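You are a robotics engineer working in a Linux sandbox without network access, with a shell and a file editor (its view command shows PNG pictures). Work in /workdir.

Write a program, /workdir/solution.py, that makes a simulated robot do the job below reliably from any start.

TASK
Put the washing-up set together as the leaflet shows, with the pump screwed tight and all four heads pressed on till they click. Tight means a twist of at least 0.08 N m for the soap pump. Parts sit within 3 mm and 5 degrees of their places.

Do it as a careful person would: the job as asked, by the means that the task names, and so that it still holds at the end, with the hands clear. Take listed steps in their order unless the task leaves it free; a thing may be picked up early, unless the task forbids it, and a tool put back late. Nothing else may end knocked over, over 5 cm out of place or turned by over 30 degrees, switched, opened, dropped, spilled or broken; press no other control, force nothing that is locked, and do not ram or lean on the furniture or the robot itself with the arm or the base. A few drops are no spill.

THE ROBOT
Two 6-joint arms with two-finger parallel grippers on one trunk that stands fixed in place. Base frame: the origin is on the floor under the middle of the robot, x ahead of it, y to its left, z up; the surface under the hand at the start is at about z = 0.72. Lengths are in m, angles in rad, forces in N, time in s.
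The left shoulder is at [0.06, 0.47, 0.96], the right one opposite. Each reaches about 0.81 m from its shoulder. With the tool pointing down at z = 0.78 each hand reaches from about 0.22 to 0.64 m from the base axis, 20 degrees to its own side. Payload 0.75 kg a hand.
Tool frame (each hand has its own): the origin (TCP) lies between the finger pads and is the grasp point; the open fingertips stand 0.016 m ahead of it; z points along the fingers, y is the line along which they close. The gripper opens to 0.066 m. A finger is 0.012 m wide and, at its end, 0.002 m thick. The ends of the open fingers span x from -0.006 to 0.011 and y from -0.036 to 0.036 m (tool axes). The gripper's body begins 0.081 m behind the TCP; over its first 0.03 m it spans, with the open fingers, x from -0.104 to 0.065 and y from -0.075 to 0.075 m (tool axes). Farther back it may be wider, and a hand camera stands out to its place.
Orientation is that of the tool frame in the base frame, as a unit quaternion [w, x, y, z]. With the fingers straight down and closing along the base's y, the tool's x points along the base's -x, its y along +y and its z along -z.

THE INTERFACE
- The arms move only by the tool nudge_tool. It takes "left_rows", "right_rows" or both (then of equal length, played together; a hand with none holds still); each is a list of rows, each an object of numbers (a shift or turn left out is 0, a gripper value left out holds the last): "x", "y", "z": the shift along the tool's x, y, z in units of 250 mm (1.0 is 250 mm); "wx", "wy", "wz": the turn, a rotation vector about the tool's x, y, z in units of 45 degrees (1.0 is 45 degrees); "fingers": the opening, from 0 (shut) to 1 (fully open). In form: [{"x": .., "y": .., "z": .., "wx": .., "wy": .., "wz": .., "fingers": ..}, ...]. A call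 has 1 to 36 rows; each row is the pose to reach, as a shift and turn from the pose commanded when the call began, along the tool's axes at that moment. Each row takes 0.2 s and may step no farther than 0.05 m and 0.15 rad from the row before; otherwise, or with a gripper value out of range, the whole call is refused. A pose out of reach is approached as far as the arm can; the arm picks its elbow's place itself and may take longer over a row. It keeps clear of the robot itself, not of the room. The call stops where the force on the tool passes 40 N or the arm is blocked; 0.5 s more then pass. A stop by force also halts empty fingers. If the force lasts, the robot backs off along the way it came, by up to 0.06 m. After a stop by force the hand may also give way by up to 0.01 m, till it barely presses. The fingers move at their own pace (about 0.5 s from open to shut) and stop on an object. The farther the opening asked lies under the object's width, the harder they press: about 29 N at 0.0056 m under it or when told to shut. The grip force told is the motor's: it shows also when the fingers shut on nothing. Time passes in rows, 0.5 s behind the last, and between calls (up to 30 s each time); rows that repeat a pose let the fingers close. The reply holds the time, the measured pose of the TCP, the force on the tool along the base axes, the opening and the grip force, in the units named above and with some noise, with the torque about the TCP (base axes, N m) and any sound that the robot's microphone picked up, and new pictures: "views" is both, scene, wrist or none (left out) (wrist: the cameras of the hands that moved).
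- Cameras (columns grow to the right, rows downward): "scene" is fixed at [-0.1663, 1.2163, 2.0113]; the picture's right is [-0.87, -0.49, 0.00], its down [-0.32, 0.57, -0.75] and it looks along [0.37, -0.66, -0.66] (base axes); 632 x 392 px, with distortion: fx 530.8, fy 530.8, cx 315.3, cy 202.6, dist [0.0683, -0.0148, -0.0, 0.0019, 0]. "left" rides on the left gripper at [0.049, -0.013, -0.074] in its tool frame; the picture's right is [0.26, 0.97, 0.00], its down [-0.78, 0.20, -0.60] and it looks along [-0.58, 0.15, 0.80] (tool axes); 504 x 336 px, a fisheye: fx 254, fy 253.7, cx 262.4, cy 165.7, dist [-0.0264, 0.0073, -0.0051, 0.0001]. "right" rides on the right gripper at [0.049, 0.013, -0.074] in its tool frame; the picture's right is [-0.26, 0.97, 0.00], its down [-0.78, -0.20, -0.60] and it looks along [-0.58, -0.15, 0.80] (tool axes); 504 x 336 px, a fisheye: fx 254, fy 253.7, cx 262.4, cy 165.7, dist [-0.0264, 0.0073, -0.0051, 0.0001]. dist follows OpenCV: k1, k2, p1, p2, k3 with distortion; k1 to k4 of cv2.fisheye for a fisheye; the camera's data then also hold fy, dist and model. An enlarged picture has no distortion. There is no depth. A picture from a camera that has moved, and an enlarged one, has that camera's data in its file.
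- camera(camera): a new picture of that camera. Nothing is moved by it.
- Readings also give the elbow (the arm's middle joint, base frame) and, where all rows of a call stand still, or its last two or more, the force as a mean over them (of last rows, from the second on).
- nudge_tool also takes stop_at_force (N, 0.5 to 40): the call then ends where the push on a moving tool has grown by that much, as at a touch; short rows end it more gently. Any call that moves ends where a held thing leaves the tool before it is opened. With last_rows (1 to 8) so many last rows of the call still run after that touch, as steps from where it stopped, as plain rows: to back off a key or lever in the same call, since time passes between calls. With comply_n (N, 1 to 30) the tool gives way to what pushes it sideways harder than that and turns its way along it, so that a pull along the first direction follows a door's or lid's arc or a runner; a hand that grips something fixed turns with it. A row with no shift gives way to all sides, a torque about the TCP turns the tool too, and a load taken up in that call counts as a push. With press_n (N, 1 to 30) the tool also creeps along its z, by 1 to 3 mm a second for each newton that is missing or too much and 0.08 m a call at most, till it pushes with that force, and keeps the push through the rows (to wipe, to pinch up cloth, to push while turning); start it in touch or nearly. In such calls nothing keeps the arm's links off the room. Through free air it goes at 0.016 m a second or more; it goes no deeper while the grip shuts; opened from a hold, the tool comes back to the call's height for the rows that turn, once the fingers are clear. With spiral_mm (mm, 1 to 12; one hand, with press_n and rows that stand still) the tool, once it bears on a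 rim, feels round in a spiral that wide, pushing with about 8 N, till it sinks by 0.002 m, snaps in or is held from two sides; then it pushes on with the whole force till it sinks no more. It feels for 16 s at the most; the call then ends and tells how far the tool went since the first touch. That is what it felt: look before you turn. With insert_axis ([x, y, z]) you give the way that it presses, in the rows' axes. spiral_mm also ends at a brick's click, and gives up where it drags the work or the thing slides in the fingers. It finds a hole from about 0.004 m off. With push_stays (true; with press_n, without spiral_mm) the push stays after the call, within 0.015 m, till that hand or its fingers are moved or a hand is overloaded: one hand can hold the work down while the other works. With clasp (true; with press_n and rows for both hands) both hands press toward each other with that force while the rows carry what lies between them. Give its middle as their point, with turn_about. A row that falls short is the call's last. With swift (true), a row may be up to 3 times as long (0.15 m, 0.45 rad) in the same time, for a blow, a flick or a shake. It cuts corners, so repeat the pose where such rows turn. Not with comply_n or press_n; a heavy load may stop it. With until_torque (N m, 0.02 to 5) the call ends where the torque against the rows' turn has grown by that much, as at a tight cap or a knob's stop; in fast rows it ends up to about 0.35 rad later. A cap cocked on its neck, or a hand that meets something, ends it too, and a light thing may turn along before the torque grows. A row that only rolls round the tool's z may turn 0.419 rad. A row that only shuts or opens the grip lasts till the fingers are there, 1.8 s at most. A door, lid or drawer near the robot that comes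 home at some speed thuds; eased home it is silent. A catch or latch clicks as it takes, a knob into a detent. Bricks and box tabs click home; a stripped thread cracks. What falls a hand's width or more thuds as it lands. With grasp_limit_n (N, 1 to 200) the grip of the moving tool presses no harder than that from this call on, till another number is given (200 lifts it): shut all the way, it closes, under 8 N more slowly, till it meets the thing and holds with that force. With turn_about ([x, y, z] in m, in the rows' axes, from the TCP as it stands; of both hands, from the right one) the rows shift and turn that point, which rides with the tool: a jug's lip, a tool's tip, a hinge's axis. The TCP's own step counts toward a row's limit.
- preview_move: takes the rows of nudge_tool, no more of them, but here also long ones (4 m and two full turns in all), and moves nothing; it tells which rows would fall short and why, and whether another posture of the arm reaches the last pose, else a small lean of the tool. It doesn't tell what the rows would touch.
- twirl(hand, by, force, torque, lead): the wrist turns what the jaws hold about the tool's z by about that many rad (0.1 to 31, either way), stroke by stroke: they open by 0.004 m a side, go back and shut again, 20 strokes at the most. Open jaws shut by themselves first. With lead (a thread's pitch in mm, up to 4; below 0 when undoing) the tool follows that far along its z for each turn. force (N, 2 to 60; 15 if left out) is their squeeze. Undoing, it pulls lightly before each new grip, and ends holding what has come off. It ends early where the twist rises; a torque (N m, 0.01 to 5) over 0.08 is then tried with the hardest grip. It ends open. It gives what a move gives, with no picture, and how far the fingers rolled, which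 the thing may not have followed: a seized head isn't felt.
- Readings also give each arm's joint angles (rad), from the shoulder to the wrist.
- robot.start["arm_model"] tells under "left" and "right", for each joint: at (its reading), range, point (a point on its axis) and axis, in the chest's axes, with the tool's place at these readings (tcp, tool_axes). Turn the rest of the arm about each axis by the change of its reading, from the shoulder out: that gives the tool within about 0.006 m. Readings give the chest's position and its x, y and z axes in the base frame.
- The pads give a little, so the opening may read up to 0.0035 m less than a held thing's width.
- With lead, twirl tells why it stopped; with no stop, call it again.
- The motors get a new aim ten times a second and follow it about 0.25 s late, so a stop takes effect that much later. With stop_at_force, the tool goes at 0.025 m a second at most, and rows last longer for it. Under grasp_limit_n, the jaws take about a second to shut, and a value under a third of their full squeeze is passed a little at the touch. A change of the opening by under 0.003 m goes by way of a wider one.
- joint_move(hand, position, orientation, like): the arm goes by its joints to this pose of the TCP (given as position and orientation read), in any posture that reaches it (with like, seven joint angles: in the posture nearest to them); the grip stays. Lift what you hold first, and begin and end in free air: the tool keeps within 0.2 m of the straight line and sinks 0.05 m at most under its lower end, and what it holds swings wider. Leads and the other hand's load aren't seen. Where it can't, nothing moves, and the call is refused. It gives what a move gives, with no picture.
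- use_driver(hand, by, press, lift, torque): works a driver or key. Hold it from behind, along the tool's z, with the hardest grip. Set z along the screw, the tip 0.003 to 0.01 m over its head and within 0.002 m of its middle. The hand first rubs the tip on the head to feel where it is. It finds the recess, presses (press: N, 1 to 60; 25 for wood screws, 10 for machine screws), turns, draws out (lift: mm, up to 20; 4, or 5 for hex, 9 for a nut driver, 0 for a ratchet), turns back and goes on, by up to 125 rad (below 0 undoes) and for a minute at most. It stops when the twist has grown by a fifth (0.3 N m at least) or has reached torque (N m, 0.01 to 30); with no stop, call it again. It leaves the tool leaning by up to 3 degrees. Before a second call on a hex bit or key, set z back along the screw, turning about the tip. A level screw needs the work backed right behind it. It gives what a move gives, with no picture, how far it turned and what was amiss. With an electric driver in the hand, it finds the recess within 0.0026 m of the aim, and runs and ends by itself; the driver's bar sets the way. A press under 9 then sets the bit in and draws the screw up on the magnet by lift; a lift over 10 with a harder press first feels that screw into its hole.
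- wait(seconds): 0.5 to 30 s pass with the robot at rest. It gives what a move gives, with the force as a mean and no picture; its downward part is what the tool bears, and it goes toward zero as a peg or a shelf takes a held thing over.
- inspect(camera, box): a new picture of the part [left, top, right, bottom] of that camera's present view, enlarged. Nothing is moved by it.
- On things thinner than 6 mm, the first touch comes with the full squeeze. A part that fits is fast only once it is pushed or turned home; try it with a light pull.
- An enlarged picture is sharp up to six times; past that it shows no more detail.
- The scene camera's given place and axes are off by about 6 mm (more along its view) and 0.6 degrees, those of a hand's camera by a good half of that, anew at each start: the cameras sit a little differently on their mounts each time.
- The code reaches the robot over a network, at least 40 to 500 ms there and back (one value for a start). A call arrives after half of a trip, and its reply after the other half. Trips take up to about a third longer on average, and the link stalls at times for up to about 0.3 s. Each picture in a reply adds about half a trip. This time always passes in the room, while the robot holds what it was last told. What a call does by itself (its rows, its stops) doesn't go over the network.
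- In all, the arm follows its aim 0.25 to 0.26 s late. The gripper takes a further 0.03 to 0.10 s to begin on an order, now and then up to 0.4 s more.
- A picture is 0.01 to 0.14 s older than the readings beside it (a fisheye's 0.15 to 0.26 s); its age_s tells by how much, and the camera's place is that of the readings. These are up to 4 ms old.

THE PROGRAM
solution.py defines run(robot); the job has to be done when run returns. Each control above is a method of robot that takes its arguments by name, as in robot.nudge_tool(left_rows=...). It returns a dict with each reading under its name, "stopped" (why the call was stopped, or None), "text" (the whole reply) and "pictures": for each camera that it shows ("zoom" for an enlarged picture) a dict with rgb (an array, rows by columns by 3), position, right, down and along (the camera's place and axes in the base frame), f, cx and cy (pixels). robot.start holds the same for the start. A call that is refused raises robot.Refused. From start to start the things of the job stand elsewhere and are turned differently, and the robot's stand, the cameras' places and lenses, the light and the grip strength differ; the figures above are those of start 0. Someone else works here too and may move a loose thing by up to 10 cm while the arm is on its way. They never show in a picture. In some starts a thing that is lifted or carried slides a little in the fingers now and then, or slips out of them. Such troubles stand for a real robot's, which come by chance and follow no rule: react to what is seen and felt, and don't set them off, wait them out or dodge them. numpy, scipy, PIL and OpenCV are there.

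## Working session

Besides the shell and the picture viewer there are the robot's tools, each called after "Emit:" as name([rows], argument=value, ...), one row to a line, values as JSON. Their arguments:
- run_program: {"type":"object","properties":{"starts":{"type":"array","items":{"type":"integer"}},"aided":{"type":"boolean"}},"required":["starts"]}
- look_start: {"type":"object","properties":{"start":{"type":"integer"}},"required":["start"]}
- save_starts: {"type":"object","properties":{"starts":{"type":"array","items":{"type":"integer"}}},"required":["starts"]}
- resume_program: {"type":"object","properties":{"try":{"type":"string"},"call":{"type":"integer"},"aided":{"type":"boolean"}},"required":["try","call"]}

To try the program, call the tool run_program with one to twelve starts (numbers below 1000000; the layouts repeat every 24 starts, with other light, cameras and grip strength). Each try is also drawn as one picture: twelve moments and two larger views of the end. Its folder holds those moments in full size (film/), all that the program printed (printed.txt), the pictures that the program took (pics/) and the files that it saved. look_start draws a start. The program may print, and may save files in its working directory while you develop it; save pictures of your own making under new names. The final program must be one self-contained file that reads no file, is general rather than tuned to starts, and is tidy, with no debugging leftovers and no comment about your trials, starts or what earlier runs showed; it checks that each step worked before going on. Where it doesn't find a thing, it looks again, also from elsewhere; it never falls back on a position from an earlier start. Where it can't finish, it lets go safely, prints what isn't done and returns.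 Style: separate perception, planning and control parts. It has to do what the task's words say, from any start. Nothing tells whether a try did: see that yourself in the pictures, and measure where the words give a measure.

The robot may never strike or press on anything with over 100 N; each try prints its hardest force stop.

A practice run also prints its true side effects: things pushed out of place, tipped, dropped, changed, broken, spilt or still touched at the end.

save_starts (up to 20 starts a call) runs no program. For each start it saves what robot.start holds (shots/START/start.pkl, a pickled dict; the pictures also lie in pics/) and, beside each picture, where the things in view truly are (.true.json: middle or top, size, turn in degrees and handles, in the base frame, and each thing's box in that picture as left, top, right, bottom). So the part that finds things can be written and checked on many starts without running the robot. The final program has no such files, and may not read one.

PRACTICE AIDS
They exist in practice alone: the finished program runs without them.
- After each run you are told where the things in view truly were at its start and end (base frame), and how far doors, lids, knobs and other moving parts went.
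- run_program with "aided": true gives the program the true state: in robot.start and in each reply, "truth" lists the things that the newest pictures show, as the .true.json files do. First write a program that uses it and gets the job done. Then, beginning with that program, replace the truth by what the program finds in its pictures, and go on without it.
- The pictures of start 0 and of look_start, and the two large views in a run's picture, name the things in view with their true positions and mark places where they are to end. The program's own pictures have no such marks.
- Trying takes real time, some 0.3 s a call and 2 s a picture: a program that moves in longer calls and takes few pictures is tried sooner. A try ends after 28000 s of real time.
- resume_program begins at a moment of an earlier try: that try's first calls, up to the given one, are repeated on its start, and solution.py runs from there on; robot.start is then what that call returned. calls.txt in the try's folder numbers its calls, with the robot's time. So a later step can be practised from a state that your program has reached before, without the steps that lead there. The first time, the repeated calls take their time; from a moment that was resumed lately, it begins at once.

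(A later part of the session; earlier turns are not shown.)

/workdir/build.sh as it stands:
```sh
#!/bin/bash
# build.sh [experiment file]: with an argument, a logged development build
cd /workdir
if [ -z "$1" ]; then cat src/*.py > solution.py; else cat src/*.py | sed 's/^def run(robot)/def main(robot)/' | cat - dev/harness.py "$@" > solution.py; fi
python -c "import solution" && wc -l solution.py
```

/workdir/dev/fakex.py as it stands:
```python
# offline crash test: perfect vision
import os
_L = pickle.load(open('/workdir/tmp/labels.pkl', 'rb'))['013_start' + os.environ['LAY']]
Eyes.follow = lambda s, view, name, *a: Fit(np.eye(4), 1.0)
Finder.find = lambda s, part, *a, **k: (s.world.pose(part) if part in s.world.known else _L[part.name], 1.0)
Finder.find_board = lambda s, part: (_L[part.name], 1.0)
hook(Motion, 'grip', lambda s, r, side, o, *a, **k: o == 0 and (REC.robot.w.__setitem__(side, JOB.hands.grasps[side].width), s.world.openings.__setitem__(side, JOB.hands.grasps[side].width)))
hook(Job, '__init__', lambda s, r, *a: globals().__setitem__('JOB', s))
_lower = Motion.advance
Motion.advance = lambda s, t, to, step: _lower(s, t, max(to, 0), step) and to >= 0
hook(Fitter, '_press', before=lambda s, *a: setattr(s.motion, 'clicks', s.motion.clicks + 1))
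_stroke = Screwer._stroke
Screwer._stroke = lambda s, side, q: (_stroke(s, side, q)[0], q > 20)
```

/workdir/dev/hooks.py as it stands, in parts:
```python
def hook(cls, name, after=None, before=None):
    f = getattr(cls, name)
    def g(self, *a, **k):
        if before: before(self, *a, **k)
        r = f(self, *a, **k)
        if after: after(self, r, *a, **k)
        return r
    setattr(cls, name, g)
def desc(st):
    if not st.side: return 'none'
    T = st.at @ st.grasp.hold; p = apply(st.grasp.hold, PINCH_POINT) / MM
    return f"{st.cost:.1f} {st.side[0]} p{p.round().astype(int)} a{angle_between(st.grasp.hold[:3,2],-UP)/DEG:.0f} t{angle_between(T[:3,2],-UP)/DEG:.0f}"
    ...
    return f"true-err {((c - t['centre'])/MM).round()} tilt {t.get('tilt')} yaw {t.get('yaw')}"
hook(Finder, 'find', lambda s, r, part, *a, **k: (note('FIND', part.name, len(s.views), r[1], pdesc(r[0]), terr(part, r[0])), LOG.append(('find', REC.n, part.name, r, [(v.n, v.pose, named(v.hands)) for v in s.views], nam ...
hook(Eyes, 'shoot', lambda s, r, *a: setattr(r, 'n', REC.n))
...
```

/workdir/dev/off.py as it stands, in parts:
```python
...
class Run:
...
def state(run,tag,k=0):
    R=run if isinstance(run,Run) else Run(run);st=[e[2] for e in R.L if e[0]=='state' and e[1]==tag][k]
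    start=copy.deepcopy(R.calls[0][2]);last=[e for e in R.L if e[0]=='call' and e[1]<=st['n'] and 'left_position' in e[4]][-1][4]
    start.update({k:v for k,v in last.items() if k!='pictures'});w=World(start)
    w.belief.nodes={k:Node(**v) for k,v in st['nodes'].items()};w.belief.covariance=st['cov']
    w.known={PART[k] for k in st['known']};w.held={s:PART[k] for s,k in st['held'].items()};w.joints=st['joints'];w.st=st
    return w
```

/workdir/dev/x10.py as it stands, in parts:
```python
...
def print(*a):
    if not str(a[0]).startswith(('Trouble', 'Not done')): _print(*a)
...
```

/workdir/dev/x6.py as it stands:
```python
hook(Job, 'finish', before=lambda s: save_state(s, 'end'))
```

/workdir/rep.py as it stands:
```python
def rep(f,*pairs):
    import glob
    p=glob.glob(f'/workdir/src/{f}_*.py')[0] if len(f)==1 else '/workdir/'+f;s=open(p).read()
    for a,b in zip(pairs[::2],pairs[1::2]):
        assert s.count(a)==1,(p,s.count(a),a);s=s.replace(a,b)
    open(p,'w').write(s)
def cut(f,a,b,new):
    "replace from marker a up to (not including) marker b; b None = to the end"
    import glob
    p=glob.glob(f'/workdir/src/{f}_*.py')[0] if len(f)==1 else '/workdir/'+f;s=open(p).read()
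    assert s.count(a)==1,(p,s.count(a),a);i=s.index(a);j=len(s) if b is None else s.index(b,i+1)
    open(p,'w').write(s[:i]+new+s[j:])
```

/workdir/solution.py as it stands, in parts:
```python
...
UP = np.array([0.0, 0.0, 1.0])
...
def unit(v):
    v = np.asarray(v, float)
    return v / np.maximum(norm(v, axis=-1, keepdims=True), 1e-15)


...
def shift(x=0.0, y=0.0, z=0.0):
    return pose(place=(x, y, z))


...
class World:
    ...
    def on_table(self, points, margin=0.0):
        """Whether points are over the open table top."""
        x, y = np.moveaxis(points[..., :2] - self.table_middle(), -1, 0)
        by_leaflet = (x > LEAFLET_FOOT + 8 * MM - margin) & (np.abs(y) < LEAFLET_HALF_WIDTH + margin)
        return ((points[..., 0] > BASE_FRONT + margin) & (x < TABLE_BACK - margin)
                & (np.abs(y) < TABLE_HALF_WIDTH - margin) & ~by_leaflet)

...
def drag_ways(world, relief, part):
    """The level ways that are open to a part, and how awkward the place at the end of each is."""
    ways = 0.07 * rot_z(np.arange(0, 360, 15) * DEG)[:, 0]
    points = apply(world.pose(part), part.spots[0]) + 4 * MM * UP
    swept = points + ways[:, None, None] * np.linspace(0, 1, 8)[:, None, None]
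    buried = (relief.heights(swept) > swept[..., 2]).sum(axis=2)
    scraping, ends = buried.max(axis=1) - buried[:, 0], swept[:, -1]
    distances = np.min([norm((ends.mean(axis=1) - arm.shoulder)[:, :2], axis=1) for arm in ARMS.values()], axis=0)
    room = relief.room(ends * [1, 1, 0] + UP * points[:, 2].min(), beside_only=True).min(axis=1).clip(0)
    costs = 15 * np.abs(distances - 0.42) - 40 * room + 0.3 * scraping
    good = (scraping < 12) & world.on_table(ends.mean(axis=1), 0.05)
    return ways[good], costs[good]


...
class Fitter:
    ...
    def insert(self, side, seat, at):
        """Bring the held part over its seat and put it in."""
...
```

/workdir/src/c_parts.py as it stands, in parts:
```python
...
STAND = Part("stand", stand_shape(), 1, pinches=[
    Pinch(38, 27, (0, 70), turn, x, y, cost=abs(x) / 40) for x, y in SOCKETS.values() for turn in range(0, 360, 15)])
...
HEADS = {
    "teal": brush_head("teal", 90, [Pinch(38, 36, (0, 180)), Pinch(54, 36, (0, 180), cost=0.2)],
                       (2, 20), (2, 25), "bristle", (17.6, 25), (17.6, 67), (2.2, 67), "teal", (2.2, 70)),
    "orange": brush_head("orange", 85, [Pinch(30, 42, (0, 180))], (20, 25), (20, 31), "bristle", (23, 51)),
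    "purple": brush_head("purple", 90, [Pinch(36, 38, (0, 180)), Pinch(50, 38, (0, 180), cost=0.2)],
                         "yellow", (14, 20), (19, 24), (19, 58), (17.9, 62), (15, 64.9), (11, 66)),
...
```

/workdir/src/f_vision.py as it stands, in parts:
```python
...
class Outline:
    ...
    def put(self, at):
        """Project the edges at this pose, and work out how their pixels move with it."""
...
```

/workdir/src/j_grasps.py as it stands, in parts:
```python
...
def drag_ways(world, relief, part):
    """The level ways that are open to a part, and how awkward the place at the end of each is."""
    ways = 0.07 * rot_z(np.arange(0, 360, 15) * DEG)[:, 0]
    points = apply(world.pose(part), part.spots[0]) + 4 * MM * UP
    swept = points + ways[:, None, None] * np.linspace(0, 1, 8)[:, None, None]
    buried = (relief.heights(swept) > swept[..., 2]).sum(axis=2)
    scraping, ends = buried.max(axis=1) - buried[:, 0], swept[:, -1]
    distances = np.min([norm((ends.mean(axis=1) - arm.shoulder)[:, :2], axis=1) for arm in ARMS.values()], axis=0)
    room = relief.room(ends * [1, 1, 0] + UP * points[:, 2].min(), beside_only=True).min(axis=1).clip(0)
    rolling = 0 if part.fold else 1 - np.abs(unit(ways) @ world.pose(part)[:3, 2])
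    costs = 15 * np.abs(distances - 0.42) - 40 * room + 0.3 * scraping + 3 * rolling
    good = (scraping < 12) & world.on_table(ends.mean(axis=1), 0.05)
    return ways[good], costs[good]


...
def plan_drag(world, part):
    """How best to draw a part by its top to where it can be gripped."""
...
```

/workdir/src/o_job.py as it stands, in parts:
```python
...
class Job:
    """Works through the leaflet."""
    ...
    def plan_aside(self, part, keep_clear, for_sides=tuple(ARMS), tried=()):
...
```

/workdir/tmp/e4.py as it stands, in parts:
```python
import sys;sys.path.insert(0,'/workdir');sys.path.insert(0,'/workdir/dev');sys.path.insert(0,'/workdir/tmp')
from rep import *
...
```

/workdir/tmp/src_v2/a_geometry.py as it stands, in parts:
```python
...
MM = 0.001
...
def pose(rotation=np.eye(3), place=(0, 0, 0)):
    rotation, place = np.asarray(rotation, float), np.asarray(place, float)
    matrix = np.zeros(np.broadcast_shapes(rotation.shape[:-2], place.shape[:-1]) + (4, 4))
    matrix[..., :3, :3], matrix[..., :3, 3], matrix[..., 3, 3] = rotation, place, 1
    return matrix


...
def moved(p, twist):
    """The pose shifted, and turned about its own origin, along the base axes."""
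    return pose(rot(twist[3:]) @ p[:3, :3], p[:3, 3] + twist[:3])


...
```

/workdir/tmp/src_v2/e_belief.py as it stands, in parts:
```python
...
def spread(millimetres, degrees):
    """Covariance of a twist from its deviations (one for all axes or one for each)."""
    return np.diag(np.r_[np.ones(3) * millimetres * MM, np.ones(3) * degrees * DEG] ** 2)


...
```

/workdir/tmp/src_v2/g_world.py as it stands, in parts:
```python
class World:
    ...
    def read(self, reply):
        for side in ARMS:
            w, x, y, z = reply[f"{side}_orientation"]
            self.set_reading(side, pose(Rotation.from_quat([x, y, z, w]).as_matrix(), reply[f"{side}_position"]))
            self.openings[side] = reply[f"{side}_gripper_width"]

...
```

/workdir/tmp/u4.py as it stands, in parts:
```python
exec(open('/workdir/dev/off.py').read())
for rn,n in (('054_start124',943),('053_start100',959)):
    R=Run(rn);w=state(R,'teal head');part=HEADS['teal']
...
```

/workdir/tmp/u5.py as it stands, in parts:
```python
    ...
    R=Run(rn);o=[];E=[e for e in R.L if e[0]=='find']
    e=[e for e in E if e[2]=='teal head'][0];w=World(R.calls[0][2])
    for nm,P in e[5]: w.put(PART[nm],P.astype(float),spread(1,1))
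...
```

```bash
cd /workdir && cat > tmp/u6.py <<'E'
exec(open('/workdir/dev/off.py').read());exec(open('/workdir/dev/hooks.py').read().split("hook(Finder")[0])
R=Run('054_start124');w=state(R,'teal head');part=HEADS['teal'];rng=np.random.default_rng(0)
e=[e for e in R.fits if e['n']==943 and e['name']=='teal head'][0]
job=Job.__new__(Job);job.world=w
for k in range(6):
    w.put(part,moved(e['after'],(k>0)*rng.normal(size=6)*[.004,.003,.0005,0,0,.02]),spread(1,1));t=time.time()
    pl,st=job.plan_aside(part,[w.pose(STAND)]);print((w.pose(part)[:3,3]/MM).round(),desc(st),round(time.time()-t,1))
w.put(part,e['after'],spread(1,1));d=plan_drag(w,part);print(d.side,d.cost,d.way if d.side else '')
E
python tmp/u6.py & (export LAY=4; ./build.sh dev/hooks.py dev/fakex.py dev/x6.py && python dev/fake.py $LAY 2>&1 | tail -6 | cut -c1-200); wait
```

```text
3223 solution.py
[ 743. -352.  737.] 6.3 r p[1 0 9] a134 t45 28.4
[ 748. -350.  736.] none 26.0
[ 733. -353.  736.] 5.6 r p[1 0 9] a129 t41 29.2
[ 744. -349.  737.] 6.3 r p[1 0 9] a134 t45 35.5
[ 746. -352.  736.] 6.3 r p[1 0 9] a134 t45 35.8
[ 739. -353.  737.] 5.9 r p[1 0 9] a134 t45 26.8
right 5.636320703980697 [ 0.   -0.07  0.  ]
The washing-up set is put together.
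calls 1199 real 244 in calls 0 cpu 318 MB 231
```

```bash
cd /workdir && cat > tmp/e5.py <<'E'
import sys;sys.path.insert(0,'/workdir');sys.path.insert(0,'/workdir/dev');sys.path.insert(0,'/workdir/tmp')
from rep import *
rep('j','''    rolling = 0 if part.fold else 1 - np.abs(unit(ways) @ world.pose(part)[:3, 2])
    costs = 15 * np.abs(distances - 0.42) - 40 * room + 0.3 * scraping + 3 * rolling
    good = (scraping < 12) & world.on_table(ends.mean(axis=1), 0.05)
''','''    costs = 15 * np.abs(distances - 0.42) - 40 * room + 0.3 * scraping
    rolls_away = (part.fold == 0) & (np.abs(unit(ways) @ np.cross(world.pose(part)[:3, 2], UP)) > 0.75)
    good = (scraping < 12) & world.on_table(ends.mean(axis=1), 0.05) & ~rolls_away
''')
E
python tmp/e5.py; sed -i 's/^for k in range(6)/for k in range(0)/' tmp/u6.py; cat >> tmp/u6.py <<'E'
w.put(part,shift(-.3,-.25,0)@e['after'],spread(1,1));d=plan_drag(w,part);print(d.side,d.cost,d.way if d.side else '')
E
python tmp/u6.py; ./build.sh; awk 'length>120' solution.py; python - <<'E'
import ast,re,collections
s=open('/workdir/solution.py').read();t=ast.parse(s)
W=collections.Counter(re.findall(r'\w+',s))
names={n.name for n in ast.walk(t) if isinstance(n,(ast.FunctionDef,ast.ClassDef))}|{n.id for n in ast.walk(t) if isinstance(n,ast.Name) and isinstance(n.ctx,ast.Store)}|{n.attr for n in ast.walk(t) if isinstance(n,ast.Attribute) and isinstance(n.ctx,ast.Store)}|{a.asname or a.name for n in ast.walk(t) if isinstance(n,(ast.Import,ast.ImportFrom)) for a in n.names}
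print('once:',[n for n in names if W[n]<2]);print([l for l in s.split('\n') if re.search(r'truth|open\(|pickle|note\(|TODO|debug',l)])
E
head -30 solution.py; rm -rf tmp/src_v3; cp -r src tmp/src_v3; cp solution.py tmp/final_v3.py
```

```text
right 4.839593461136085 [-0.03 -0.06  0.  ]
right -1.2559972310109395 [-0.06 -0.03  0.  ]
3080 solution.py
once: ['run']
[]
"""Assemble the washing-up set with two arms.

The file has five parts: geometry, models, perception, planning and control.
Poses are 4 x 4 matrices in the base frame; twists are (shift, rotation vector).
"""
import itertools
import re
from contextlib import suppress
from dataclasses import dataclass, replace
from functools import cached_property, lru_cache

import cv2
import numpy as np
from scipy.sparse.csgraph import dijkstra
from scipy.spatial import cKDTree
from scipy.spatial.transform import Rotation

# ======================================================================================
# Geometry
# ======================================================================================

MM = 0.001
DEG = np.pi / 180
UP = np.array([0.0, 0.0, 1.0])
norm = np.linalg.norm


def unit(v):
    v = np.asarray(v, float)
    return v / np.maximum(norm(v, axis=-1, keepdims=True), 1e-15)
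```

Emit:
run_program(starts=[137,138,139,140,141,142,143,144,145,146,147,148], aided=false)

```text
start 137: the program ran to its end; ended at 1742 s after 1067 calls; force stops 0; side effects: none; picture: runs/055_start137/film.png
truly, at the start (base frame, m): stone sink stand middle [0.52, -0.062, 0.748], turned -26.0 degrees; white sponge holder middle [0.357, 0.167, 0.751], turned 110.0 degrees; green divider middle [0.442, 0.175, 0.768], turned -90.0 degrees; green divider middle [0.502, 0.175, 0.768], turned -90.0 degrees; green soap dispenser middle [0.376, 0.322, 0.77], turned -161.0 degrees; pink sponge block middle [0.75, 0.31, 0.734], turned 179.0 degrees; blue scouring block middle [0.363, 0.406, 0.762], turned -94.0 degrees; teal tipped brush handle middle [0.645, -0.435, 0.784], turned -90.0 degrees; orange tipped brush handle middle [0.645, -0.275, 0.784], turned -90.0 degrees; purple tipped brush handle middle [0.645, -0.355, 0.784], turned -90.0 degrees; soap pump middle [0.635, 0.38, 0.743], turned -47.0 degrees; pump head middle [0.492, 0.095, 0.729], turned 26.0 degrees; teal bottle brush head middle [0.597, -0.528, 0.755], turned 139.0 degrees; orange pot brush head middle [0.448, -0.598, 0.745], turned 164.0 degrees; purple sponge head middle [0.464, -0.162, 0.739], turned -13.0 degrees; walnut drying board middle [0.55, -0.355, 0.737], turned -90.0 degrees
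truly, at the end (base frame, m): stone sink stand middle [0.346, 0.009, 0.748], turned 16.0 degrees; white sponge holder middle [0.353, -0.017, 0.763], turned 15.0 degrees; green divider middle [0.38, -0.01, 0.775], turned -75.0 degrees; green divider middle [0.342, -0.02, 0.775], turned -75.0 degrees; green soap dispenser middle [0.314, -0.027, 0.786], turned 106.0 degrees; pink sponge block middle [0.362, -0.014, 0.778], turned 15.0 degrees; blue scouring block middle [0.398, -0.004, 0.778], turned 15.0 degrees; teal tipped brush handle middle [0.271, 0.035, 0.795], turned -47.0 degrees; orange tipped brush handle middle [0.334, 0.052, 0.795], turned -49.0 degrees; purple tipped brush handle middle [0.397, 0.07, 0.795], turned -45.0 degrees; soap pump middle [0.314, -0.027, 0.807], turned -41.0 degrees; pump head middle [0.317, -0.037, 0.864], turned 15.0 degrees; teal bottle brush head middle [0.271, 0.035, 0.875], turned -145.0 degrees; orange pot brush head middle [0.334, 0.052, 0.866], turned 88.0 degrees; purple sponge head middle [0.397, 0.069, 0.873], turned -95.0 degrees; walnut drying board middle [0.55, -0.355, 0.737], turned -90.0 degrees
The washing-up set is put together.

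start 138: the program ran to its end; ended at 1377 s after 957 calls; force stops 0; side effects: none; picture: runs/055_start138/film.png
truly, at the start (base frame, m): stone sink stand middle [0.45, 0.012, 0.748], turned -89.0 degrees; white sponge holder middle [0.653, 0.397, 0.76], turned -73.0 degrees; green divider middle [0.443, 0.225, 0.768], turned -90.0 degrees; green divider middle [0.502, 0.225, 0.768], turned -90.0 degrees; green soap dispenser middle [0.542, 0.498, 0.77], turned -61.0 degrees; pink sponge block middle [0.759, 0.313, 0.762], turned -135.0 degrees; blue scouring block middle [0.519, 0.289, 0.771], turned 59.0 degrees; teal tipped brush handle middle [0.645, -0.385, 0.784], turned -90.0 degrees; orange tipped brush handle middle [0.645, -0.225, 0.784], turned -90.0 degrees; purple tipped brush handle middle [0.645, -0.305, 0.784], turned -90.0 degrees; soap pump middle [0.502, 0.344, 0.743], turned -73.0 degrees; pump head middle [0.372, 0.41, 0.73], turned -104.0 degrees; teal bottle brush head middle [0.504, -0.125, 0.737], turned -1.0 degrees; orange pot brush head middle [0.388, -0.158, 0.745], turned -172.0 degrees; purple sponge head middle [0.63, -0.497, 0.739], turned -175.0 degrees; beech drying board middle [0.55, 0.295, 0.749], turned -90.0 degrees
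truly, at the end (base frame, m): stone sink stand middle [0.307, -0.001, 0.748], turned -83.0 degrees; white sponge holder middle [0.28, -0.004, 0.763], turned -84.0 degrees; green divider middle [0.279, 0.007, 0.775], turned 6.0 degrees; green divider middle [0.283, -0.032, 0.775], turned 7.0 degrees; green soap dispenser middle [0.276, 0.035, 0.786], turned -173.0 degrees; pink sponge block middle [0.282, -0.013, 0.778], turned -84.0 degrees; blue scouring block middle [0.285, -0.051, 0.778], turned -84.0 degrees; teal tipped brush handle middle [0.344, 0.068, 0.795], turned 1.0 degrees; orange tipped brush handle middle [0.351, 0.004, 0.795], turned -49.0 degrees; purple tipped brush handle middle [0.359, -0.06, 0.795], turned -61.0 degrees; soap pump middle [0.276, 0.035, 0.807], turned -78.0 degrees; pump head middle [0.266, 0.034, 0.864], turned -84.0 degrees; teal bottle brush head middle [0.344, 0.068, 0.875], turned -68.0 degrees; orange pot brush head middle [0.351, 0.004, 0.865], turned -162.0 degrees; purple sponge head middle [0.359, -0.061, 0.873], turned -102.0 degrees; walnut drying board middle [0.55, -0.305, 0.737], turned -90.0 degrees
The washing-up set is put together.

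start 139: the program ran to its end; ended at 1740 s after 1158 calls; force stops 0; side effects: none; picture: runs/055_start139/film.png
truly, at the start (base frame, m): stone sink stand middle [0.432, -0.04, 0.748], turned 24.0 degrees; white sponge holder middle [0.655, 0.4, 0.76], turned 106.0 degrees; green divider middle [0.442, 0.225, 0.768], turned -90.0 degrees; green divider middle [0.502, 0.225, 0.768], turned -90.0 degrees; green soap dispenser middle [0.554, 0.086, 0.744], turned -86.0 degrees; pink sponge block middle [0.296, 0.162, 0.762], turned 171.0 degrees; blue scouring block middle [0.36, 0.312, 0.762], turned -36.0 degrees; teal tipped brush handle middle [0.645, -0.385, 0.784], turned -90.0 degrees; orange tipped brush handle middle [0.645, -0.225, 0.784], turned -90.0 degrees; purple tipped brush handle middle [0.645, -0.305, 0.784], turned -90.0 degrees; soap pump middle [0.653, -0.095, 0.735], turned -10.0 degrees; pump head middle [0.495, 0.288, 0.739], turned 10.0 degrees; teal bottle brush head middle [0.45, -0.185, 0.764], turned 90.0 degrees; orange pot brush head middle [0.587, -0.342, 0.754], turned -104.0 degrees; purple sponge head middle [0.595, -0.422, 0.762], turned -26.0 degrees; walnut drying board middle [0.55, -0.305, 0.737], turned -90.0 degrees
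truly, at the end (base frame, m): stone sink stand middle [0.354, -0.011, 0.748], turned 30.0 degrees; white sponge holder middle [0.368, -0.035, 0.763], turned 30.0 degrees; green divider middle [0.358, -0.041, 0.775], turned -60.0 degrees; green divider middle [0.392, -0.021, 0.775], turned -60.0 degrees; green soap dispenser middle [0.334, -0.054, 0.786], turned -59.0 degrees; pink sponge block middle [0.375, -0.031, 0.778], turned -150.0 degrees; blue scouring block middle [0.408, -0.011, 0.778], turned 30.0 degrees; teal tipped brush handle middle [0.276, -0.005, 0.795], turned -33.0 degrees; orange tipped brush handle middle [0.331, 0.029, 0.795], turned -40.0 degrees; purple tipped brush handle middle [0.387, 0.061, 0.795], turned -54.0 degrees; soap pump middle [0.334, -0.054, 0.807], turned 139.0 degrees; pump head middle [0.339, -0.063, 0.864], turned 30.0 degrees; teal bottle brush head middle [0.276, -0.005, 0.875], turned 118.0 degrees; orange pot brush head middle [0.331, 0.029, 0.866], turned -26.0 degrees; purple sponge head middle [0.387, 0.061, 0.873], turned 5.0 degrees; walnut drying board middle [0.55, -0.305, 0.737], turned -90.0 degrees
Trouble: a move ended early: stopped in row 8 (right hand): the held thing left the tool; the commanded pose is now the measured one.
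The washing-up set is put together.

start 140: the program ran to its end; ended at 1343 s after 918 calls; force stops 0; side effects: none; picture: runs/055_start140/film.png
truly, at the start (base frame, m): stone sink stand middle [0.407, 0.037, 0.748], turned 155.0 degrees; white sponge holder middle [0.478, 0.467, 0.755], turned -11.0 degrees; green divider middle [0.443, 0.225, 0.768], turned -90.0 degrees; green divider middle [0.502, 0.225, 0.768], turned -90.0 degrees; green soap dispenser middle [0.63, 0.374, 0.779], turned -134.0 degrees; pink sponge block middle [0.352, 0.22, 0.762], turned -165.0 degrees; blue scouring block middle [0.584, 0.282, 0.771], turned -171.0 degrees; teal tipped brush handle middle [0.645, -0.385, 0.784], turned -90.0 degrees; orange tipped brush handle middle [0.645, -0.225, 0.784], turned -90.0 degrees; purple tipped brush handle middle [0.645, -0.305, 0.784], turned -90.0 degrees; soap pump middle [0.66, 0.106, 0.735], turned 3.0 degrees; pump head middle [0.369, 0.306, 0.73], turned -124.0 degrees; teal bottle brush head middle [0.426, -0.319, 0.764], turned 19.0 degrees; orange pot brush head middle [0.545, -0.128, 0.745], turned -28.0 degrees; purple sponge head middle [0.558, -0.423, 0.762], turned 121.0 degrees; walnut drying board middle [0.55, -0.305, 0.737], turned -90.0 degrees
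truly, at the end (base frame, m): stone sink stand middle [0.346, 0.025, 0.748], turned 149.0 degrees; white sponge holder middle [0.36, 0.049, 0.763], turned 149.0 degrees; green divider middle [0.37, 0.043, 0.775], turned -121.0 degrees; green divider middle [0.336, 0.063, 0.775], turned -121.0 degrees; green soap dispenser middle [0.393, 0.029, 0.786], turned -121.0 degrees; pink sponge block middle [0.353, 0.053, 0.778], turned 150.0 degrees; blue scouring block middle [0.319, 0.073, 0.778], turned 149.0 degrees; teal tipped brush handle middle [0.379, -0.048, 0.795], turned -44.0 degrees; orange tipped brush handle middle [0.323, -0.014, 0.795], turned -47.0 degrees; purple tipped brush handle middle [0.267, 0.02, 0.795], turned -50.0 degrees; soap pump middle [0.393, 0.029, 0.807], turned 65.0 degrees; pump head middle [0.399, 0.038, 0.864], turned 148.0 degrees; teal bottle brush head middle [0.38, -0.047, 0.875], turned 34.0 degrees; orange pot brush head middle [0.323, -0.014, 0.866], turned -53.0 degrees; purple sponge head middle [0.268, 0.02, 0.873], turned 106.0 degrees; beech drying board middle [0.55, 0.295, 0.749], turned -90.0 degrees
The washing-up set is put together.

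start 141: the program ran to its end; ended at 1658 s after 1041 calls; force stops 0; side effects: none; picture: runs/055_start141/film.png
truly, at the start (base frame, m): stone sink stand middle [0.544, 0.022, 0.748], turned 95.0 degrees; white sponge holder middle [0.602, 0.44, 0.757], turned -1.0 degrees; green divider middle [0.442, 0.225, 0.768], turned -90.0 degrees; green divider middle [0.502, 0.225, 0.768], turned -90.0 degrees; green soap dispenser middle [0.562, 0.274, 0.779], turned 68.0 degrees; pink sponge block middle [0.46, 0.299, 0.771], turned -142.0 degrees; blue scouring block middle [0.287, 0.29, 0.762], turned -60.0 degrees; teal tipped brush handle middle [0.645, -0.385, 0.784], turned -90.0 degrees; orange tipped brush handle middle [0.645, -0.225, 0.784], turned -90.0 degrees; purple tipped brush handle middle [0.645, -0.305, 0.784], turned -90.0 degrees; soap pump middle [0.716, 0.344, 0.735], turned 176.0 degrees; pump head middle [0.369, 0.363, 0.73], turned 88.0 degrees; teal bottle brush head middle [0.422, -0.015, 0.755], turned 138.0 degrees; orange pot brush head middle [0.39, -0.122, 0.745], turned 153.0 degrees; purple sponge head middle [0.386, -0.216, 0.753], turned -69.0 degrees; walnut drying board middle [0.55, -0.305, 0.737], turned -90.0 degrees
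truly, at the end (base frame, m): stone sink stand middle [0.314, 0.032, 0.748], turned 104.0 degrees; white sponge holder middle [0.341, 0.038, 0.763], turned 103.0 degrees; green divider middle [0.344, 0.027, 0.775], turned 13.0 degrees; green divider middle [0.335, 0.065, 0.775], turned 13.0 degrees; green soap dispenser middle [0.35, -0.001, 0.786], turned 12.0 degrees; pink sponge block middle [0.34, 0.046, 0.778], turned 103.0 degrees; blue scouring block middle [0.33, 0.084, 0.778], turned -77.0 degrees; teal tipped brush handle middle [0.286, -0.042, 0.795], turned -42.0 degrees; orange tipped brush handle middle [0.271, 0.022, 0.795], turned -44.0 degrees; purple tipped brush handle middle [0.255, 0.085, 0.795], turned -33.0 degrees; soap pump middle [0.35, -0.001, 0.807], turned 4.0 degrees; pump head middle [0.36, 0.001, 0.864], turned 104.0 degrees; teal bottle brush head middle [0.285, -0.042, 0.875], turned 124.0 degrees; orange pot brush head middle [0.271, 0.022, 0.866], turned -170.0 degrees; purple sponge head middle [0.255, 0.085, 0.873], turned 5.0 degrees; beech drying board middle [0.55, 0.295, 0.749], turned -90.0 degrees
The washing-up set is put together.

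start 142: the program ran to its end; ended at 718 s after 402 calls; force stops 0; side effects: none; picture: runs/055_start142/film.png
truly, at the start (base frame, m): stone sink stand middle [0.416, -0.036, 0.748], turned 52.0 degrees; white sponge holder middle [0.748, 0.268, 0.756], turned 11.0 degrees; green divider middle [0.443, 0.225, 0.768], turned -90.0 degrees; green divider middle [0.502, 0.225, 0.768], turned -90.0 degrees; green soap dispenser middle [0.299, 0.458, 0.77], turned -139.0 degrees; pink sponge block middle [0.33, 0.129, 0.762], turned 33.0 degrees; blue scouring block middle [0.554, 0.278, 0.771], turned 149.0 degrees; teal tipped brush handle middle [0.645, -0.385, 0.784], turned -90.0 degrees; orange tipped brush handle middle [0.645, -0.225, 0.784], turned -90.0 degrees; purple tipped brush handle middle [0.645, -0.305, 0.784], turned -90.0 degrees; soap pump middle [0.488, 0.437, 0.735], turned -150.0 degrees; pump head middle [0.354, 0.317, 0.73], turned 53.0 degrees; teal bottle brush head middle [0.584, -0.385, 0.764], turned 5.0 degrees; orange pot brush head middle [0.447, -0.434, 0.754], turned 156.0 degrees; purple sponge head middle [0.441, -0.247, 0.762], turned -122.0 degrees; walnut drying board middle [0.55, -0.305, 0.737], turned -90.0 degrees
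truly, at the end (base frame, m): stone sink stand middle [0.351, 0.021, 0.748], turned 62.0 degrees; white sponge holder middle [0.841, 0.264, 0.751], turned 13.0 degrees; green divider middle [0.443, 0.225, 0.768], turned -90.0 degrees; green divider middle [0.502, 0.225, 0.768], turned -90.0 degrees; green soap dispenser middle [0.299, 0.458, 0.77], turned -139.0 degrees; pink sponge block middle [0.472, 0.325, 0.771], turned 60.0 degrees; blue scouring block middle [0.554, 0.278, 0.771], turned 149.0 degrees; teal tipped brush handle middle [0.645, -0.385, 0.784], turned -90.0 degrees; orange tipped brush handle middle [0.645, -0.225, 0.784], turned -90.0 degrees; purple tipped brush handle middle [0.645, -0.305, 0.784], turned -90.0 degrees; soap pump middle [0.488, 0.437, 0.735], turned -150.0 degrees; pump head middle [0.354, 0.317, 0.73], turned 53.0 degrees; teal bottle brush head middle [0.584, -0.385, 0.764], turned 5.0 degrees; orange pot brush head middle [0.447, -0.434, 0.754], turned 156.0 degrees; purple sponge head middle [0.441, -0.247, 0.762], turned -122.0 degrees; walnut drying board middle [0.55, -0.305, 0.737], turned -90.0 degrees
Trouble: the holder could not be gripped where it lay.
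Trouble: the holder could not be gripped where it lay.
Trouble: the holder could not be gripped where it lay.
Trouble: the holder could not be gripped where it lay.
Trouble: the holder could not be gripped where it lay.
Trouble: the holder could not be gripped where it lay.
Trouble: the holder could not be gripped where it lay.
Trouble: the holder could not be gripped where it lay.
Giving up: the holder could not be gripped where it lay.
Not done: holder on stand, divider 1 on holder, divider 2 on holder, dispenser on holder, pump on dispenser, pump head on pump, blue block on holder, pink block on holder, teal handle on stand, orange handle on stand, purple handle on stand, teal head on teal handle, orange head on orange handle, purple head on purple handle.

start 143: the program ran to its end; ended at 1484 s after 1026 calls; force stops 0; side effects: none; picture: runs/055_start143/film.png
truly, at the start (base frame, m): stone sink stand middle [0.366, 0.002, 0.748], turned -70.0 degrees; white sponge holder middle [0.74, 0.338, 0.756], turned 128.0 degrees; green divider middle [0.442, 0.225, 0.768], turned -90.0 degrees; green divider middle [0.502, 0.225, 0.768], turned -90.0 degrees; green soap dispenser middle [0.53, 0.064, 0.77], turned -112.0 degrees; pink sponge block middle [0.469, 0.49, 0.743], turned 3.0 degrees; blue scouring block middle [0.364, 0.16, 0.762], turned 114.0 degrees; teal tipped brush handle middle [0.645, -0.385, 0.784], turned -90.0 degrees; orange tipped brush handle middle [0.645, -0.225, 0.784], turned -90.0 degrees; purple tipped brush handle middle [0.645, -0.305, 0.784], turned -90.0 degrees; soap pump middle [0.537, 0.191, 0.744], turned -22.0 degrees; pump head middle [0.344, 0.235, 0.73], turned -63.0 degrees; teal bottle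 brush head middle [0.544, -0.285, 0.764], turned 56.0 degrees; orange pot brush head middle [0.561, -0.371, 0.754], turned 129.0 degrees; purple sponge head middle [0.44, -0.11, 0.753], turned -79.0 degrees; beech drying board middle [0.55, 0.295, 0.749], turned -90.0 degrees
truly, at the end (base frame, m): stone sink stand middle [0.326, 0.001, 0.748], turned -70.0 degrees; white sponge holder middle [0.301, -0.008, 0.763], turned -70.0 degrees; green divider middle [0.31, -0.034, 0.775], turned -160.0 degrees; green divider middle [0.298, 0.002, 0.775], turned 20.0 degrees; green soap dispenser middle [0.288, 0.028, 0.786], turned -160.0 degrees; pink sponge block middle [0.304, -0.017, 0.778], turned -70.0 degrees; blue scouring block middle [0.317, -0.053, 0.778], turned 110.0 degrees; teal tipped brush handle middle [0.346, 0.077, 0.795], turned -59.0 degrees; orange tipped brush handle middle [0.369, 0.017, 0.795], turned -28.0 degrees; purple tipped brush handle middle [0.391, -0.045, 0.795], turned -56.0 degrees; soap pump middle [0.288, 0.028, 0.807], turned -33.0 degrees; pump head middle [0.278, 0.025, 0.864], turned -71.0 degrees; teal bottle brush head middle [0.346, 0.077, 0.875], turned 137.0 degrees; orange pot brush head middle [0.369, 0.017, 0.866], turned -163.0 degrees; purple sponge head middle [0.391, -0.045, 0.873], turned -80.0 degrees; walnut drying board middle [0.55, -0.305, 0.737], turned -90.0 degrees
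The washing-up set is put together.

start 144: the program ran to its end; ended at 1666 s after 1017 calls; force stops 0; side effects: none; picture: runs/055_start144/film.png
truly, at the start (base frame, m): stone sink stand middle [0.373, 0.003, 0.748], turned 129.0 degrees; white sponge holder middle [0.66, 0.41, 0.76], turned 174.0 degrees; green divider middle [0.493, 0.225, 0.768], turned -90.0 degrees; green divider middle [0.552, 0.225, 0.768], turned -90.0 degrees; green soap dispenser middle [0.376, 0.419, 0.744], turned 6.0 degrees; pink sponge block middle [0.37, 0.311, 0.762], turned 104.0 degrees; blue scouring block middle [0.621, 0.326, 0.771], turned 25.0 degrees; teal tipped brush handle middle [0.695, -0.385, 0.784], turned -90.0 degrees; orange tipped brush handle middle [0.695, -0.225, 0.784], turned -90.0 degrees; purple tipped brush handle middle [0.695, -0.305, 0.784], turned -90.0 degrees; soap pump middle [0.562, 0.457, 0.736], turned 17.0 degrees; pump head middle [0.595, 0.152, 0.73], turned -121.0 degrees; teal bottle brush head middle [0.538, -0.256, 0.764], turned 35.0 degrees; orange pot brush head middle [0.556, -0.471, 0.745], turned 179.0 degrees; purple sponge head middle [0.395, -0.287, 0.739], turned 77.0 degrees; beech drying board middle [0.6, 0.295, 0.749], turned -90.0 degrees
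truly, at the end (base frame, m): stone sink stand middle [0.333, 0.043, 0.748], turned 122.0 degrees; white sponge holder middle [0.356, 0.057, 0.763], turned 122.0 degrees; green divider middle [0.362, 0.048, 0.775], turned 32.0 degrees; green divider middle [0.341, 0.08, 0.775], turned 32.0 degrees; green soap dispenser middle [0.377, 0.024, 0.786], turned -59.0 degrees; pink sponge block middle [0.351, 0.065, 0.778], turned 122.0 degrees; blue scouring block middle [0.332, 0.097, 0.778], turned -59.0 degrees; teal tipped brush handle middle [0.33, -0.036, 0.795], turned -38.0 degrees; orange tipped brush handle middle [0.296, 0.019, 0.795], turned -76.0 degrees; purple tipped brush handle middle [0.26, 0.074, 0.795], turned -60.0 degrees; soap pump middle [0.377, 0.024, 0.807], turned 61.0 degrees; pump head middle [0.386, 0.03, 0.864], turned 122.0 degrees; teal bottle brush head middle [0.33, -0.036, 0.875], turned 68.0 degrees; orange pot brush head middle [0.296, 0.019, 0.866], turned -75.0 degrees; purple sponge head middle [0.26, 0.073, 0.873], turned 152.0 degrees; walnut drying board middle [0.6, -0.305, 0.737], turned -90.0 degrees
Trouble: the stand is not where it was.
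The washing-up set is put together.

start 145: the program ran to its end; ended at 1413 s after 1027 calls; force stops 0; side effects: none; picture: runs/055_start145/film.png
truly, at the start (base frame, m): stone sink stand middle [0.36, -0.04, 0.748], turned -4.0 degrees; white sponge holder middle [0.699, 0.277, 0.759], turned 176.0 degrees; green divider middle [0.443, 0.125, 0.768], turned -90.0 degrees; green divider middle [0.502, 0.125, 0.768], turned -90.0 degrees; green soap dispenser middle [0.545, 0.24, 0.779], turned -23.0 degrees; pink sponge block middle [0.529, -0.007, 0.762], turned -120.0 degrees; blue scouring block middle [0.559, 0.382, 0.734], turned -103.0 degrees; teal tipped brush handle middle [0.645, -0.485, 0.784], turned -90.0 degrees; orange tipped brush handle middle [0.645, -0.325, 0.784], turned -90.0 degrees; purple tipped brush handle middle [0.645, -0.405, 0.784], turned -90.0 degrees; soap pump middle [0.665, 0.136, 0.743], turned -176.0 degrees; pump head middle [0.576, 0.154, 0.739], turned -113.0 degrees; teal bottle brush head middle [0.743, -0.418, 0.755], turned -105.0 degrees; orange pot brush head middle [0.491, -0.17, 0.745], turned -38.0 degrees; purple sponge head middle [0.639, -0.095, 0.753], turned 39.0 degrees; beech drying board middle [0.55, 0.195, 0.749], turned -90.0 degrees
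truly, at the end (base frame, m): stone sink stand middle [0.326, -0.011, 0.748], turned -3.0 degrees; white sponge holder middle [0.324, -0.038, 0.763], turned -3.0 degrees; green divider middle [0.352, -0.039, 0.775], turned -93.0 degrees; green divider middle [0.313, -0.037, 0.775], turned -93.0 degrees; green soap dispenser middle [0.285, -0.037, 0.786], turned -3.0 degrees; pink sponge block middle [0.332, -0.039, 0.778], turned -3.0 degrees; blue scouring block middle [0.37, -0.041, 0.778], turned -3.0 degrees; teal tipped brush handle middle [0.264, 0.037, 0.795], turned -19.0 degrees; orange tipped brush handle middle [0.328, 0.034, 0.795], turned -65.0 degrees; purple tipped brush handle middle [0.393, 0.031, 0.795], turned -29.0 degrees; soap pump middle [0.285, -0.037, 0.807], turned -44.0 degrees; pump head middle [0.284, -0.047, 0.864], turned -3.0 degrees; teal bottle brush head middle [0.264, 0.038, 0.875], turned -18.0 degrees; orange pot brush head middle [0.329, 0.035, 0.866], turned -53.0 degrees; purple sponge head middle [0.393, 0.031, 0.873], turned 30.0 degrees; walnut drying board middle [0.55, -0.405, 0.737], turned -90.0 degrees
The washing-up set is put together.

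start 146: the program ran to its end; ended at 1467 s after 993 calls; force stops 0; side effects: none; picture: runs/055_start146/film.png
truly, at the start (base frame, m): stone sink stand middle [0.539, -0.121, 0.748], turned 70.0 degrees; white sponge holder middle [0.565, 0.104, 0.76], turned 102.0 degrees; green divider middle [0.443, 0.125, 0.768], turned -90.0 degrees; green divider middle [0.502, 0.125, 0.768], turned -90.0 degrees; green soap dispenser middle [0.377, 0.22, 0.775], turned -141.0 degrees; pink sponge block middle [0.481, 0.25, 0.771], turned -147.0 degrees; blue scouring block middle [0.386, 0.357, 0.762], turned 125.0 degrees; teal tipped brush handle middle [0.645, -0.485, 0.784], turned -90.0 degrees; orange tipped brush handle middle [0.645, -0.325, 0.784], turned -90.0 degrees; purple tipped brush handle middle [0.645, -0.405, 0.784], turned -90.0 degrees; soap pump middle [0.701, 0.306, 0.735], turned 162.0 degrees; pump head middle [0.549, 0.346, 0.729], turned -162.0 degrees; teal bottle brush head middle [0.451, -0.326, 0.764], turned -17.0 degrees; orange pot brush head middle [0.639, -0.635, 0.745], turned -109.0 degrees; purple sponge head middle [0.421, -0.438, 0.762], turned -180.0 degrees; beech drying board middle [0.55, 0.195, 0.749], turned -90.0 degrees
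truly, at the end (base frame, m): stone sink stand middle [0.325, -0.026, 0.748], turned 77.0 degrees; white sponge holder middle [0.351, -0.032, 0.763], turned 76.0 degrees; green divider middle [0.349, -0.043, 0.775], turned -14.0 degrees; green divider middle [0.358, -0.006, 0.775], turned -14.0 degrees; green soap dispenser middle [0.341, -0.071, 0.786], turned -14.0 degrees; pink sponge block middle [0.353, -0.025, 0.778], turned 76.0 degrees; blue scouring block middle [0.363, 0.013, 0.778], turned 76.0 degrees; teal tipped brush handle middle [0.266, -0.078, 0.795], turned -30.0 degrees; orange tipped brush handle middle [0.281, -0.015, 0.795], turned -61.0 degrees; purple tipped brush handle middle [0.297, 0.048, 0.795], turned -36.0 degrees; soap pump middle [0.341, -0.071, 0.807], turned 17.0 degrees; pump head middle [0.351, -0.073, 0.864], turned 77.0 degrees; teal bottle brush head middle [0.266, -0.078, 0.875], turned 15.0 degrees; orange pot brush head middle [0.281, -0.015, 0.865], turned 24.0 degrees; purple sponge head middle [0.297, 0.048, 0.873], turned -163.0 degrees; walnut drying board middle [0.55, -0.405, 0.737], turned -90.0 degrees
The washing-up set is put together.

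start 147: the program ran to its end; ended at 1427 s after 1031 calls; force stops 0; side effects: none; picture: runs/055_start147/film.png
truly, at the start (base frame, m): stone sink stand middle [0.547, -0.007, 0.748], turned -54.0 degrees; white sponge holder middle [0.714, 0.305, 0.758], turned -45.0 degrees; green divider middle [0.442, 0.225, 0.768], turned -90.0 degrees; green divider middle [0.502, 0.225, 0.768], turned -90.0 degrees; green soap dispenser middle [0.292, 0.174, 0.77], turned -110.0 degrees; pink sponge block middle [0.326, 0.266, 0.743], turned 84.0 degrees; blue scouring block middle [0.343, 0.42, 0.734], turned 15.0 degrees; teal tipped brush handle middle [0.645, -0.385, 0.784], turned -90.0 degrees; orange tipped brush handle middle [0.645, -0.225, 0.784], turned -90.0 degrees; purple tipped brush handle middle [0.645, -0.305, 0.784], turned -90.0 degrees; soap pump middle [0.413, 0.333, 0.743], turned 120.0 degrees; pump head middle [0.548, 0.463, 0.73], turned 70.0 degrees; teal bottle brush head middle [0.381, -0.135, 0.755], turned 5.0 degrees; orange pot brush head middle [0.466, -0.299, 0.754], turned 111.0 degrees; purple sponge head middle [0.395, -0.249, 0.753], turned 129.0 degrees; beech drying board middle [0.55, 0.295, 0.749], turned -90.0 degrees
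truly, at the end (base frame, m): stone sink stand middle [0.346, -0.003, 0.748], turned -41.0 degrees; white sponge holder middle [0.328, -0.023, 0.763], turned -42.0 degrees; green divider middle [0.32, -0.016, 0.775], turned -132.0 degrees; green divider middle [0.349, -0.041, 0.775], turned 48.0 degrees; green soap dispenser middle [0.3, 0.003, 0.786], turned -131.0 degrees; pink sponge block middle [0.335, -0.028, 0.778], turned 138.0 degrees; blue scouring block middle [0.363, -0.055, 0.778], turned -41.0 degrees; teal tipped brush handle middle [0.327, 0.074, 0.795], turned -49.0 degrees; orange tipped brush handle middle [0.376, 0.031, 0.795], turned -21.0 degrees; purple tipped brush handle middle [0.425, -0.011, 0.795], turned -55.0 degrees; soap pump middle [0.3, 0.003, 0.807], turned -40.0 degrees; pump head middle [0.293, -0.005, 0.864], turned -42.0 degrees; teal bottle brush head middle [0.327, 0.074, 0.875], turned -18.0 degrees; orange pot brush head middle [0.376, 0.031, 0.865], turned 131.0 degrees; purple sponge head middle [0.426, -0.011, 0.873], turned 15.0 degrees; walnut drying board middle [0.55, -0.305, 0.737], turned -90.0 degrees
The washing-up set is put together.

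start 148: the program ran to its end; ended at 1797 s after 1058 calls; force stops 0; side effects: none; picture: runs/055_start148/film.png
truly, at the start (base frame, m): stone sink stand middle [0.548, -0.112, 0.748], turned 90.0 degrees; white sponge holder middle [0.684, 0.244, 0.76], turned -113.0 degrees; green divider middle [0.443, 0.125, 0.768], turned -90.0 degrees; green divider middle [0.502, 0.125, 0.768], turned -90.0 degrees; green soap dispenser middle [0.585, 0.085, 0.779], turned 68.0 degrees; pink sponge block middle [0.426, -0.067, 0.762], turned 79.0 degrees; blue scouring block middle [0.312, 0.294, 0.762], turned -41.0 degrees; teal tipped brush handle middle [0.645, -0.485, 0.784], turned -90.0 degrees; orange tipped brush handle middle [0.645, -0.325, 0.784], turned -90.0 degrees; purple tipped brush handle middle [0.645, -0.405, 0.784], turned -90.0 degrees; soap pump middle [0.482, 0.209, 0.744], turned -57.0 degrees; teal bottle brush head middle [0.772, -0.345, 0.738], turned 102.0 degrees; orange pot brush head middle [0.497, -0.344, 0.754], turned 139.0 degrees; purple sponge head middle [0.347, -0.056, 0.753], turned -20.0 degrees; walnut drying board middle [0.55, -0.405, 0.737], turned -90.0 degrees; beech drying board middle [0.55, 0.195, 0.749], turned -90.0 degrees
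truly, at the end (base frame, m): stone sink stand middle [0.307, 0.023, 0.748], turned 59.0 degrees; white sponge holder middle [0.329, 0.008, 0.763], turned 59.0 degrees; green divider middle [0.344, 0.032, 0.775], turned -31.0 degrees; green divider middle [0.324, -0.001, 0.775], turned -31.0 degrees; green soap dispenser middle [0.31, -0.024, 0.786], turned -31.0 degrees; pink sponge block middle [0.334, 0.016, 0.778], turned 58.0 degrees; blue scouring block middle [0.354, 0.048, 0.778], turned -121.0 degrees; teal tipped brush handle middle [0.235, -0.01, 0.795], turned 5.0 degrees; orange tipped brush handle middle [0.268, 0.045, 0.795], turned -57.0 degrees; purple tipped brush handle middle [0.302, 0.102, 0.795], turned -36.0 degrees; soap pump middle [0.31, -0.024, 0.807], turned 31.0 degrees; pump head middle [0.319, -0.03, 0.864], turned 59.0 degrees; teal bottle brush head middle [0.235, -0.01, 0.875], turned 89.0 degrees; orange pot brush head middle [0.268, 0.045, 0.865], turned -172.0 degrees; purple sponge head middle [0.302, 0.102, 0.873], turned 36.0 degrees; walnut drying board middle [0.55, -0.405, 0.737], turned -90.0 degrees
The washing-up set is put together.
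```

```bash
cd /workdir; cat dev/sc2.py; python dev/sc2.py <<'E'
137: 346 9 16,353 -17 15,380 -10 -75,342 -20 -75,314 -27 106,362 -14 15,398 -4 15,317 -37 15,271 35,334 52,397 69
138: 307 -1 -83,280 -4 -84,279 7 6,283 -32 7,276 35 -173,282 -13 -84,285 -51 -84,266 34 -84,344 68,351 4,359 -61
139: 354 -11 30,368 -35 30,358 -41 -60,392 -21 -60,334 -54 -59,375 -31 -150,408 -11 30,339 -63 30,276 -5,331 29,387 61
140: 346 25 149,360 49 149,370 43 -121,336 63 -121,393 29 -121,353 53 150,319 73 149,399 38 148,380 -47,323 -14,268 20
141: 314 32 104,341 38 103,344 27 13,335 65 13,350 -1 12,340 46 103,330 84 -77,360 1 104,285 -42,271 22,255 85
143: 326 1 -70,301 -8 -70,310 -34 -160,298 2 20,288 28 -160,304 -17 -70,317 -53 110,278 25 -71,346 77,369 17,391 -45
144: 333 43 122,356 57 122,362 48 32,341 80 32,377 24 -59,351 65 122,332 97 -59,386 30 122,330 -36,296 19,260 73
145: 326 -11 -3,324 -38 -3,352 -39 -93,313 -37 -93,285 -37 -3,332 -39 -3,370 -41 -3,284 -47 -3,264 38,329 35,393 31
146: 325 -26 77,351 -32 76,349 -43 -14,358 -6 -14,341 -71 -14,353 -25 76,363 13 76,351 -73 77,266 -78,281 -15,297 48
147: 346 -3 -41,328 -23 -42,320 -16 -132,349 -41 48,300 3 -131,335 -28 138,363 -55 -41,293 -5 -42,327 74,376 31,426 -11
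148: 307 23 59,329 8 59,344 32 -31,324 -1 -31,310 -24 -31,334 16 58,354 48 -121,319 -30 59,235 -10,268 45,302 102
E
ls runs/055_start142; ls runs/055_start142/pics | tail -3; cut -c1-150 runs/055_start142/calls.txt | tail -3; grep -c -i click runs/055_start137/calls.txt; python - <<'E'
import cv2,glob,os,numpy as np
F=sorted(glob.glob('/workdir/runs/055_start142/pics/*_zoom.png'),key=lambda f:int(os.path.basename(f).split('_')[0]));print(len(F))
S=F[44:][:40];ims=[]
for f in S:
    im=cv2.resize(cv2.imread(f),(236,236),interpolation=cv2.INTER_AREA);cv2.putText(im,os.path.basename(f).split('_')[0],(3,18),0,.6,(0,0,255),2);ims.append(im)
while len(ims)%8: ims.append(ims[0]*0)
cv2.imwrite('/workdir/tmp/a.png',np.vstack([np.hstack(ims[k:k+8]) for k in range(0,len(ims),8)]))
E
```

```text
# score compact end poses from stdin: start: stand, holder, div, div, disp, pink, blue, pumphead (x y yaw each), teal, orange, purple heads (x y)
import sys,numpy as np
N=['holder','div','div','disp','pink','blue','phead','teal','orange','purple']
G={'holder':[(0,-27,0,360)],'div':[(-11,-27,90,180),(28,-27,90,180)],'disp':[(-39,-27,0,90)],'pink':[(8.5,-27,0,180)],'blue':[(47.5,-27,0,180)],'phead':[(-39,-37.4,0,360)],'teal':[(-65,45,0,0)],'orange':[(0,45,0,0)],'purple':[(65,45,0,0)]}
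for l in sys.stdin:
    s,r=l.split(':');v=[list(map(float,p.split())) for p in r.split(',')];S=v[0];a=np.radians(S[2]);R=np.array([[np.cos(a),np.sin(a)],[-np.sin(a),np.cos(a)]]);o=[]
    for n,t in zip(N,v[1:]):
        p=R@(np.array(t[:2])-S[:2]);o.append(min((np.linalg.norm(p-g[:2]),abs((t[2]-S[2]-g[2]+g[3]/2)%g[3]-g[3]/2) if g[3] else 0,n) for g in G[n]))
    print(s,' | '.join(f'{e[2]} {e[0]:.1f}' for e in sorted(o)[::-1][:3]),'| angle',max(e[1] for e in o))
137 disp 2.1 | phead 2.0 | purple 1.5 | angle 1.0
138 phead 1.2 | purple 1.1 | blue 1.1 | angle 1.0
139 orange 1.1 | div 1.1 | purple 1.0 | angle 1.0
140 teal 1.5 | phead 1.1 | disp 1.0 | angle 1.0
141 phead 2.2 | pink 2.0 | disp 1.7 | angle 2.0
143 div 1.1 | orange 0.9 | pink 0.9 | angle 1.0
144 blue 1.4 | purple 1.3 | orange 1.2 | angle 1.0
145 blue 2.1 | phead 1.3 | disp 1.3 | angle 0.0
146 disp 1.8 | phead 1.8 | blue 1.6 | angle 1.0
147 purple 1.6 | disp 1.4 | blue 1.2 | angle 1.0
148 blue 1.9 | holder 1.6 | orange 1.3 | angle 1.0
calls.txt
film
film.png
pics
printed.txt
solution.py
416_zoom.png
418_zoom.json
418_zoom.png
400 713.0 s nudge_tool
401 714.6 s nudge_tool
402 717.9 s nudge_tool
0
98
```

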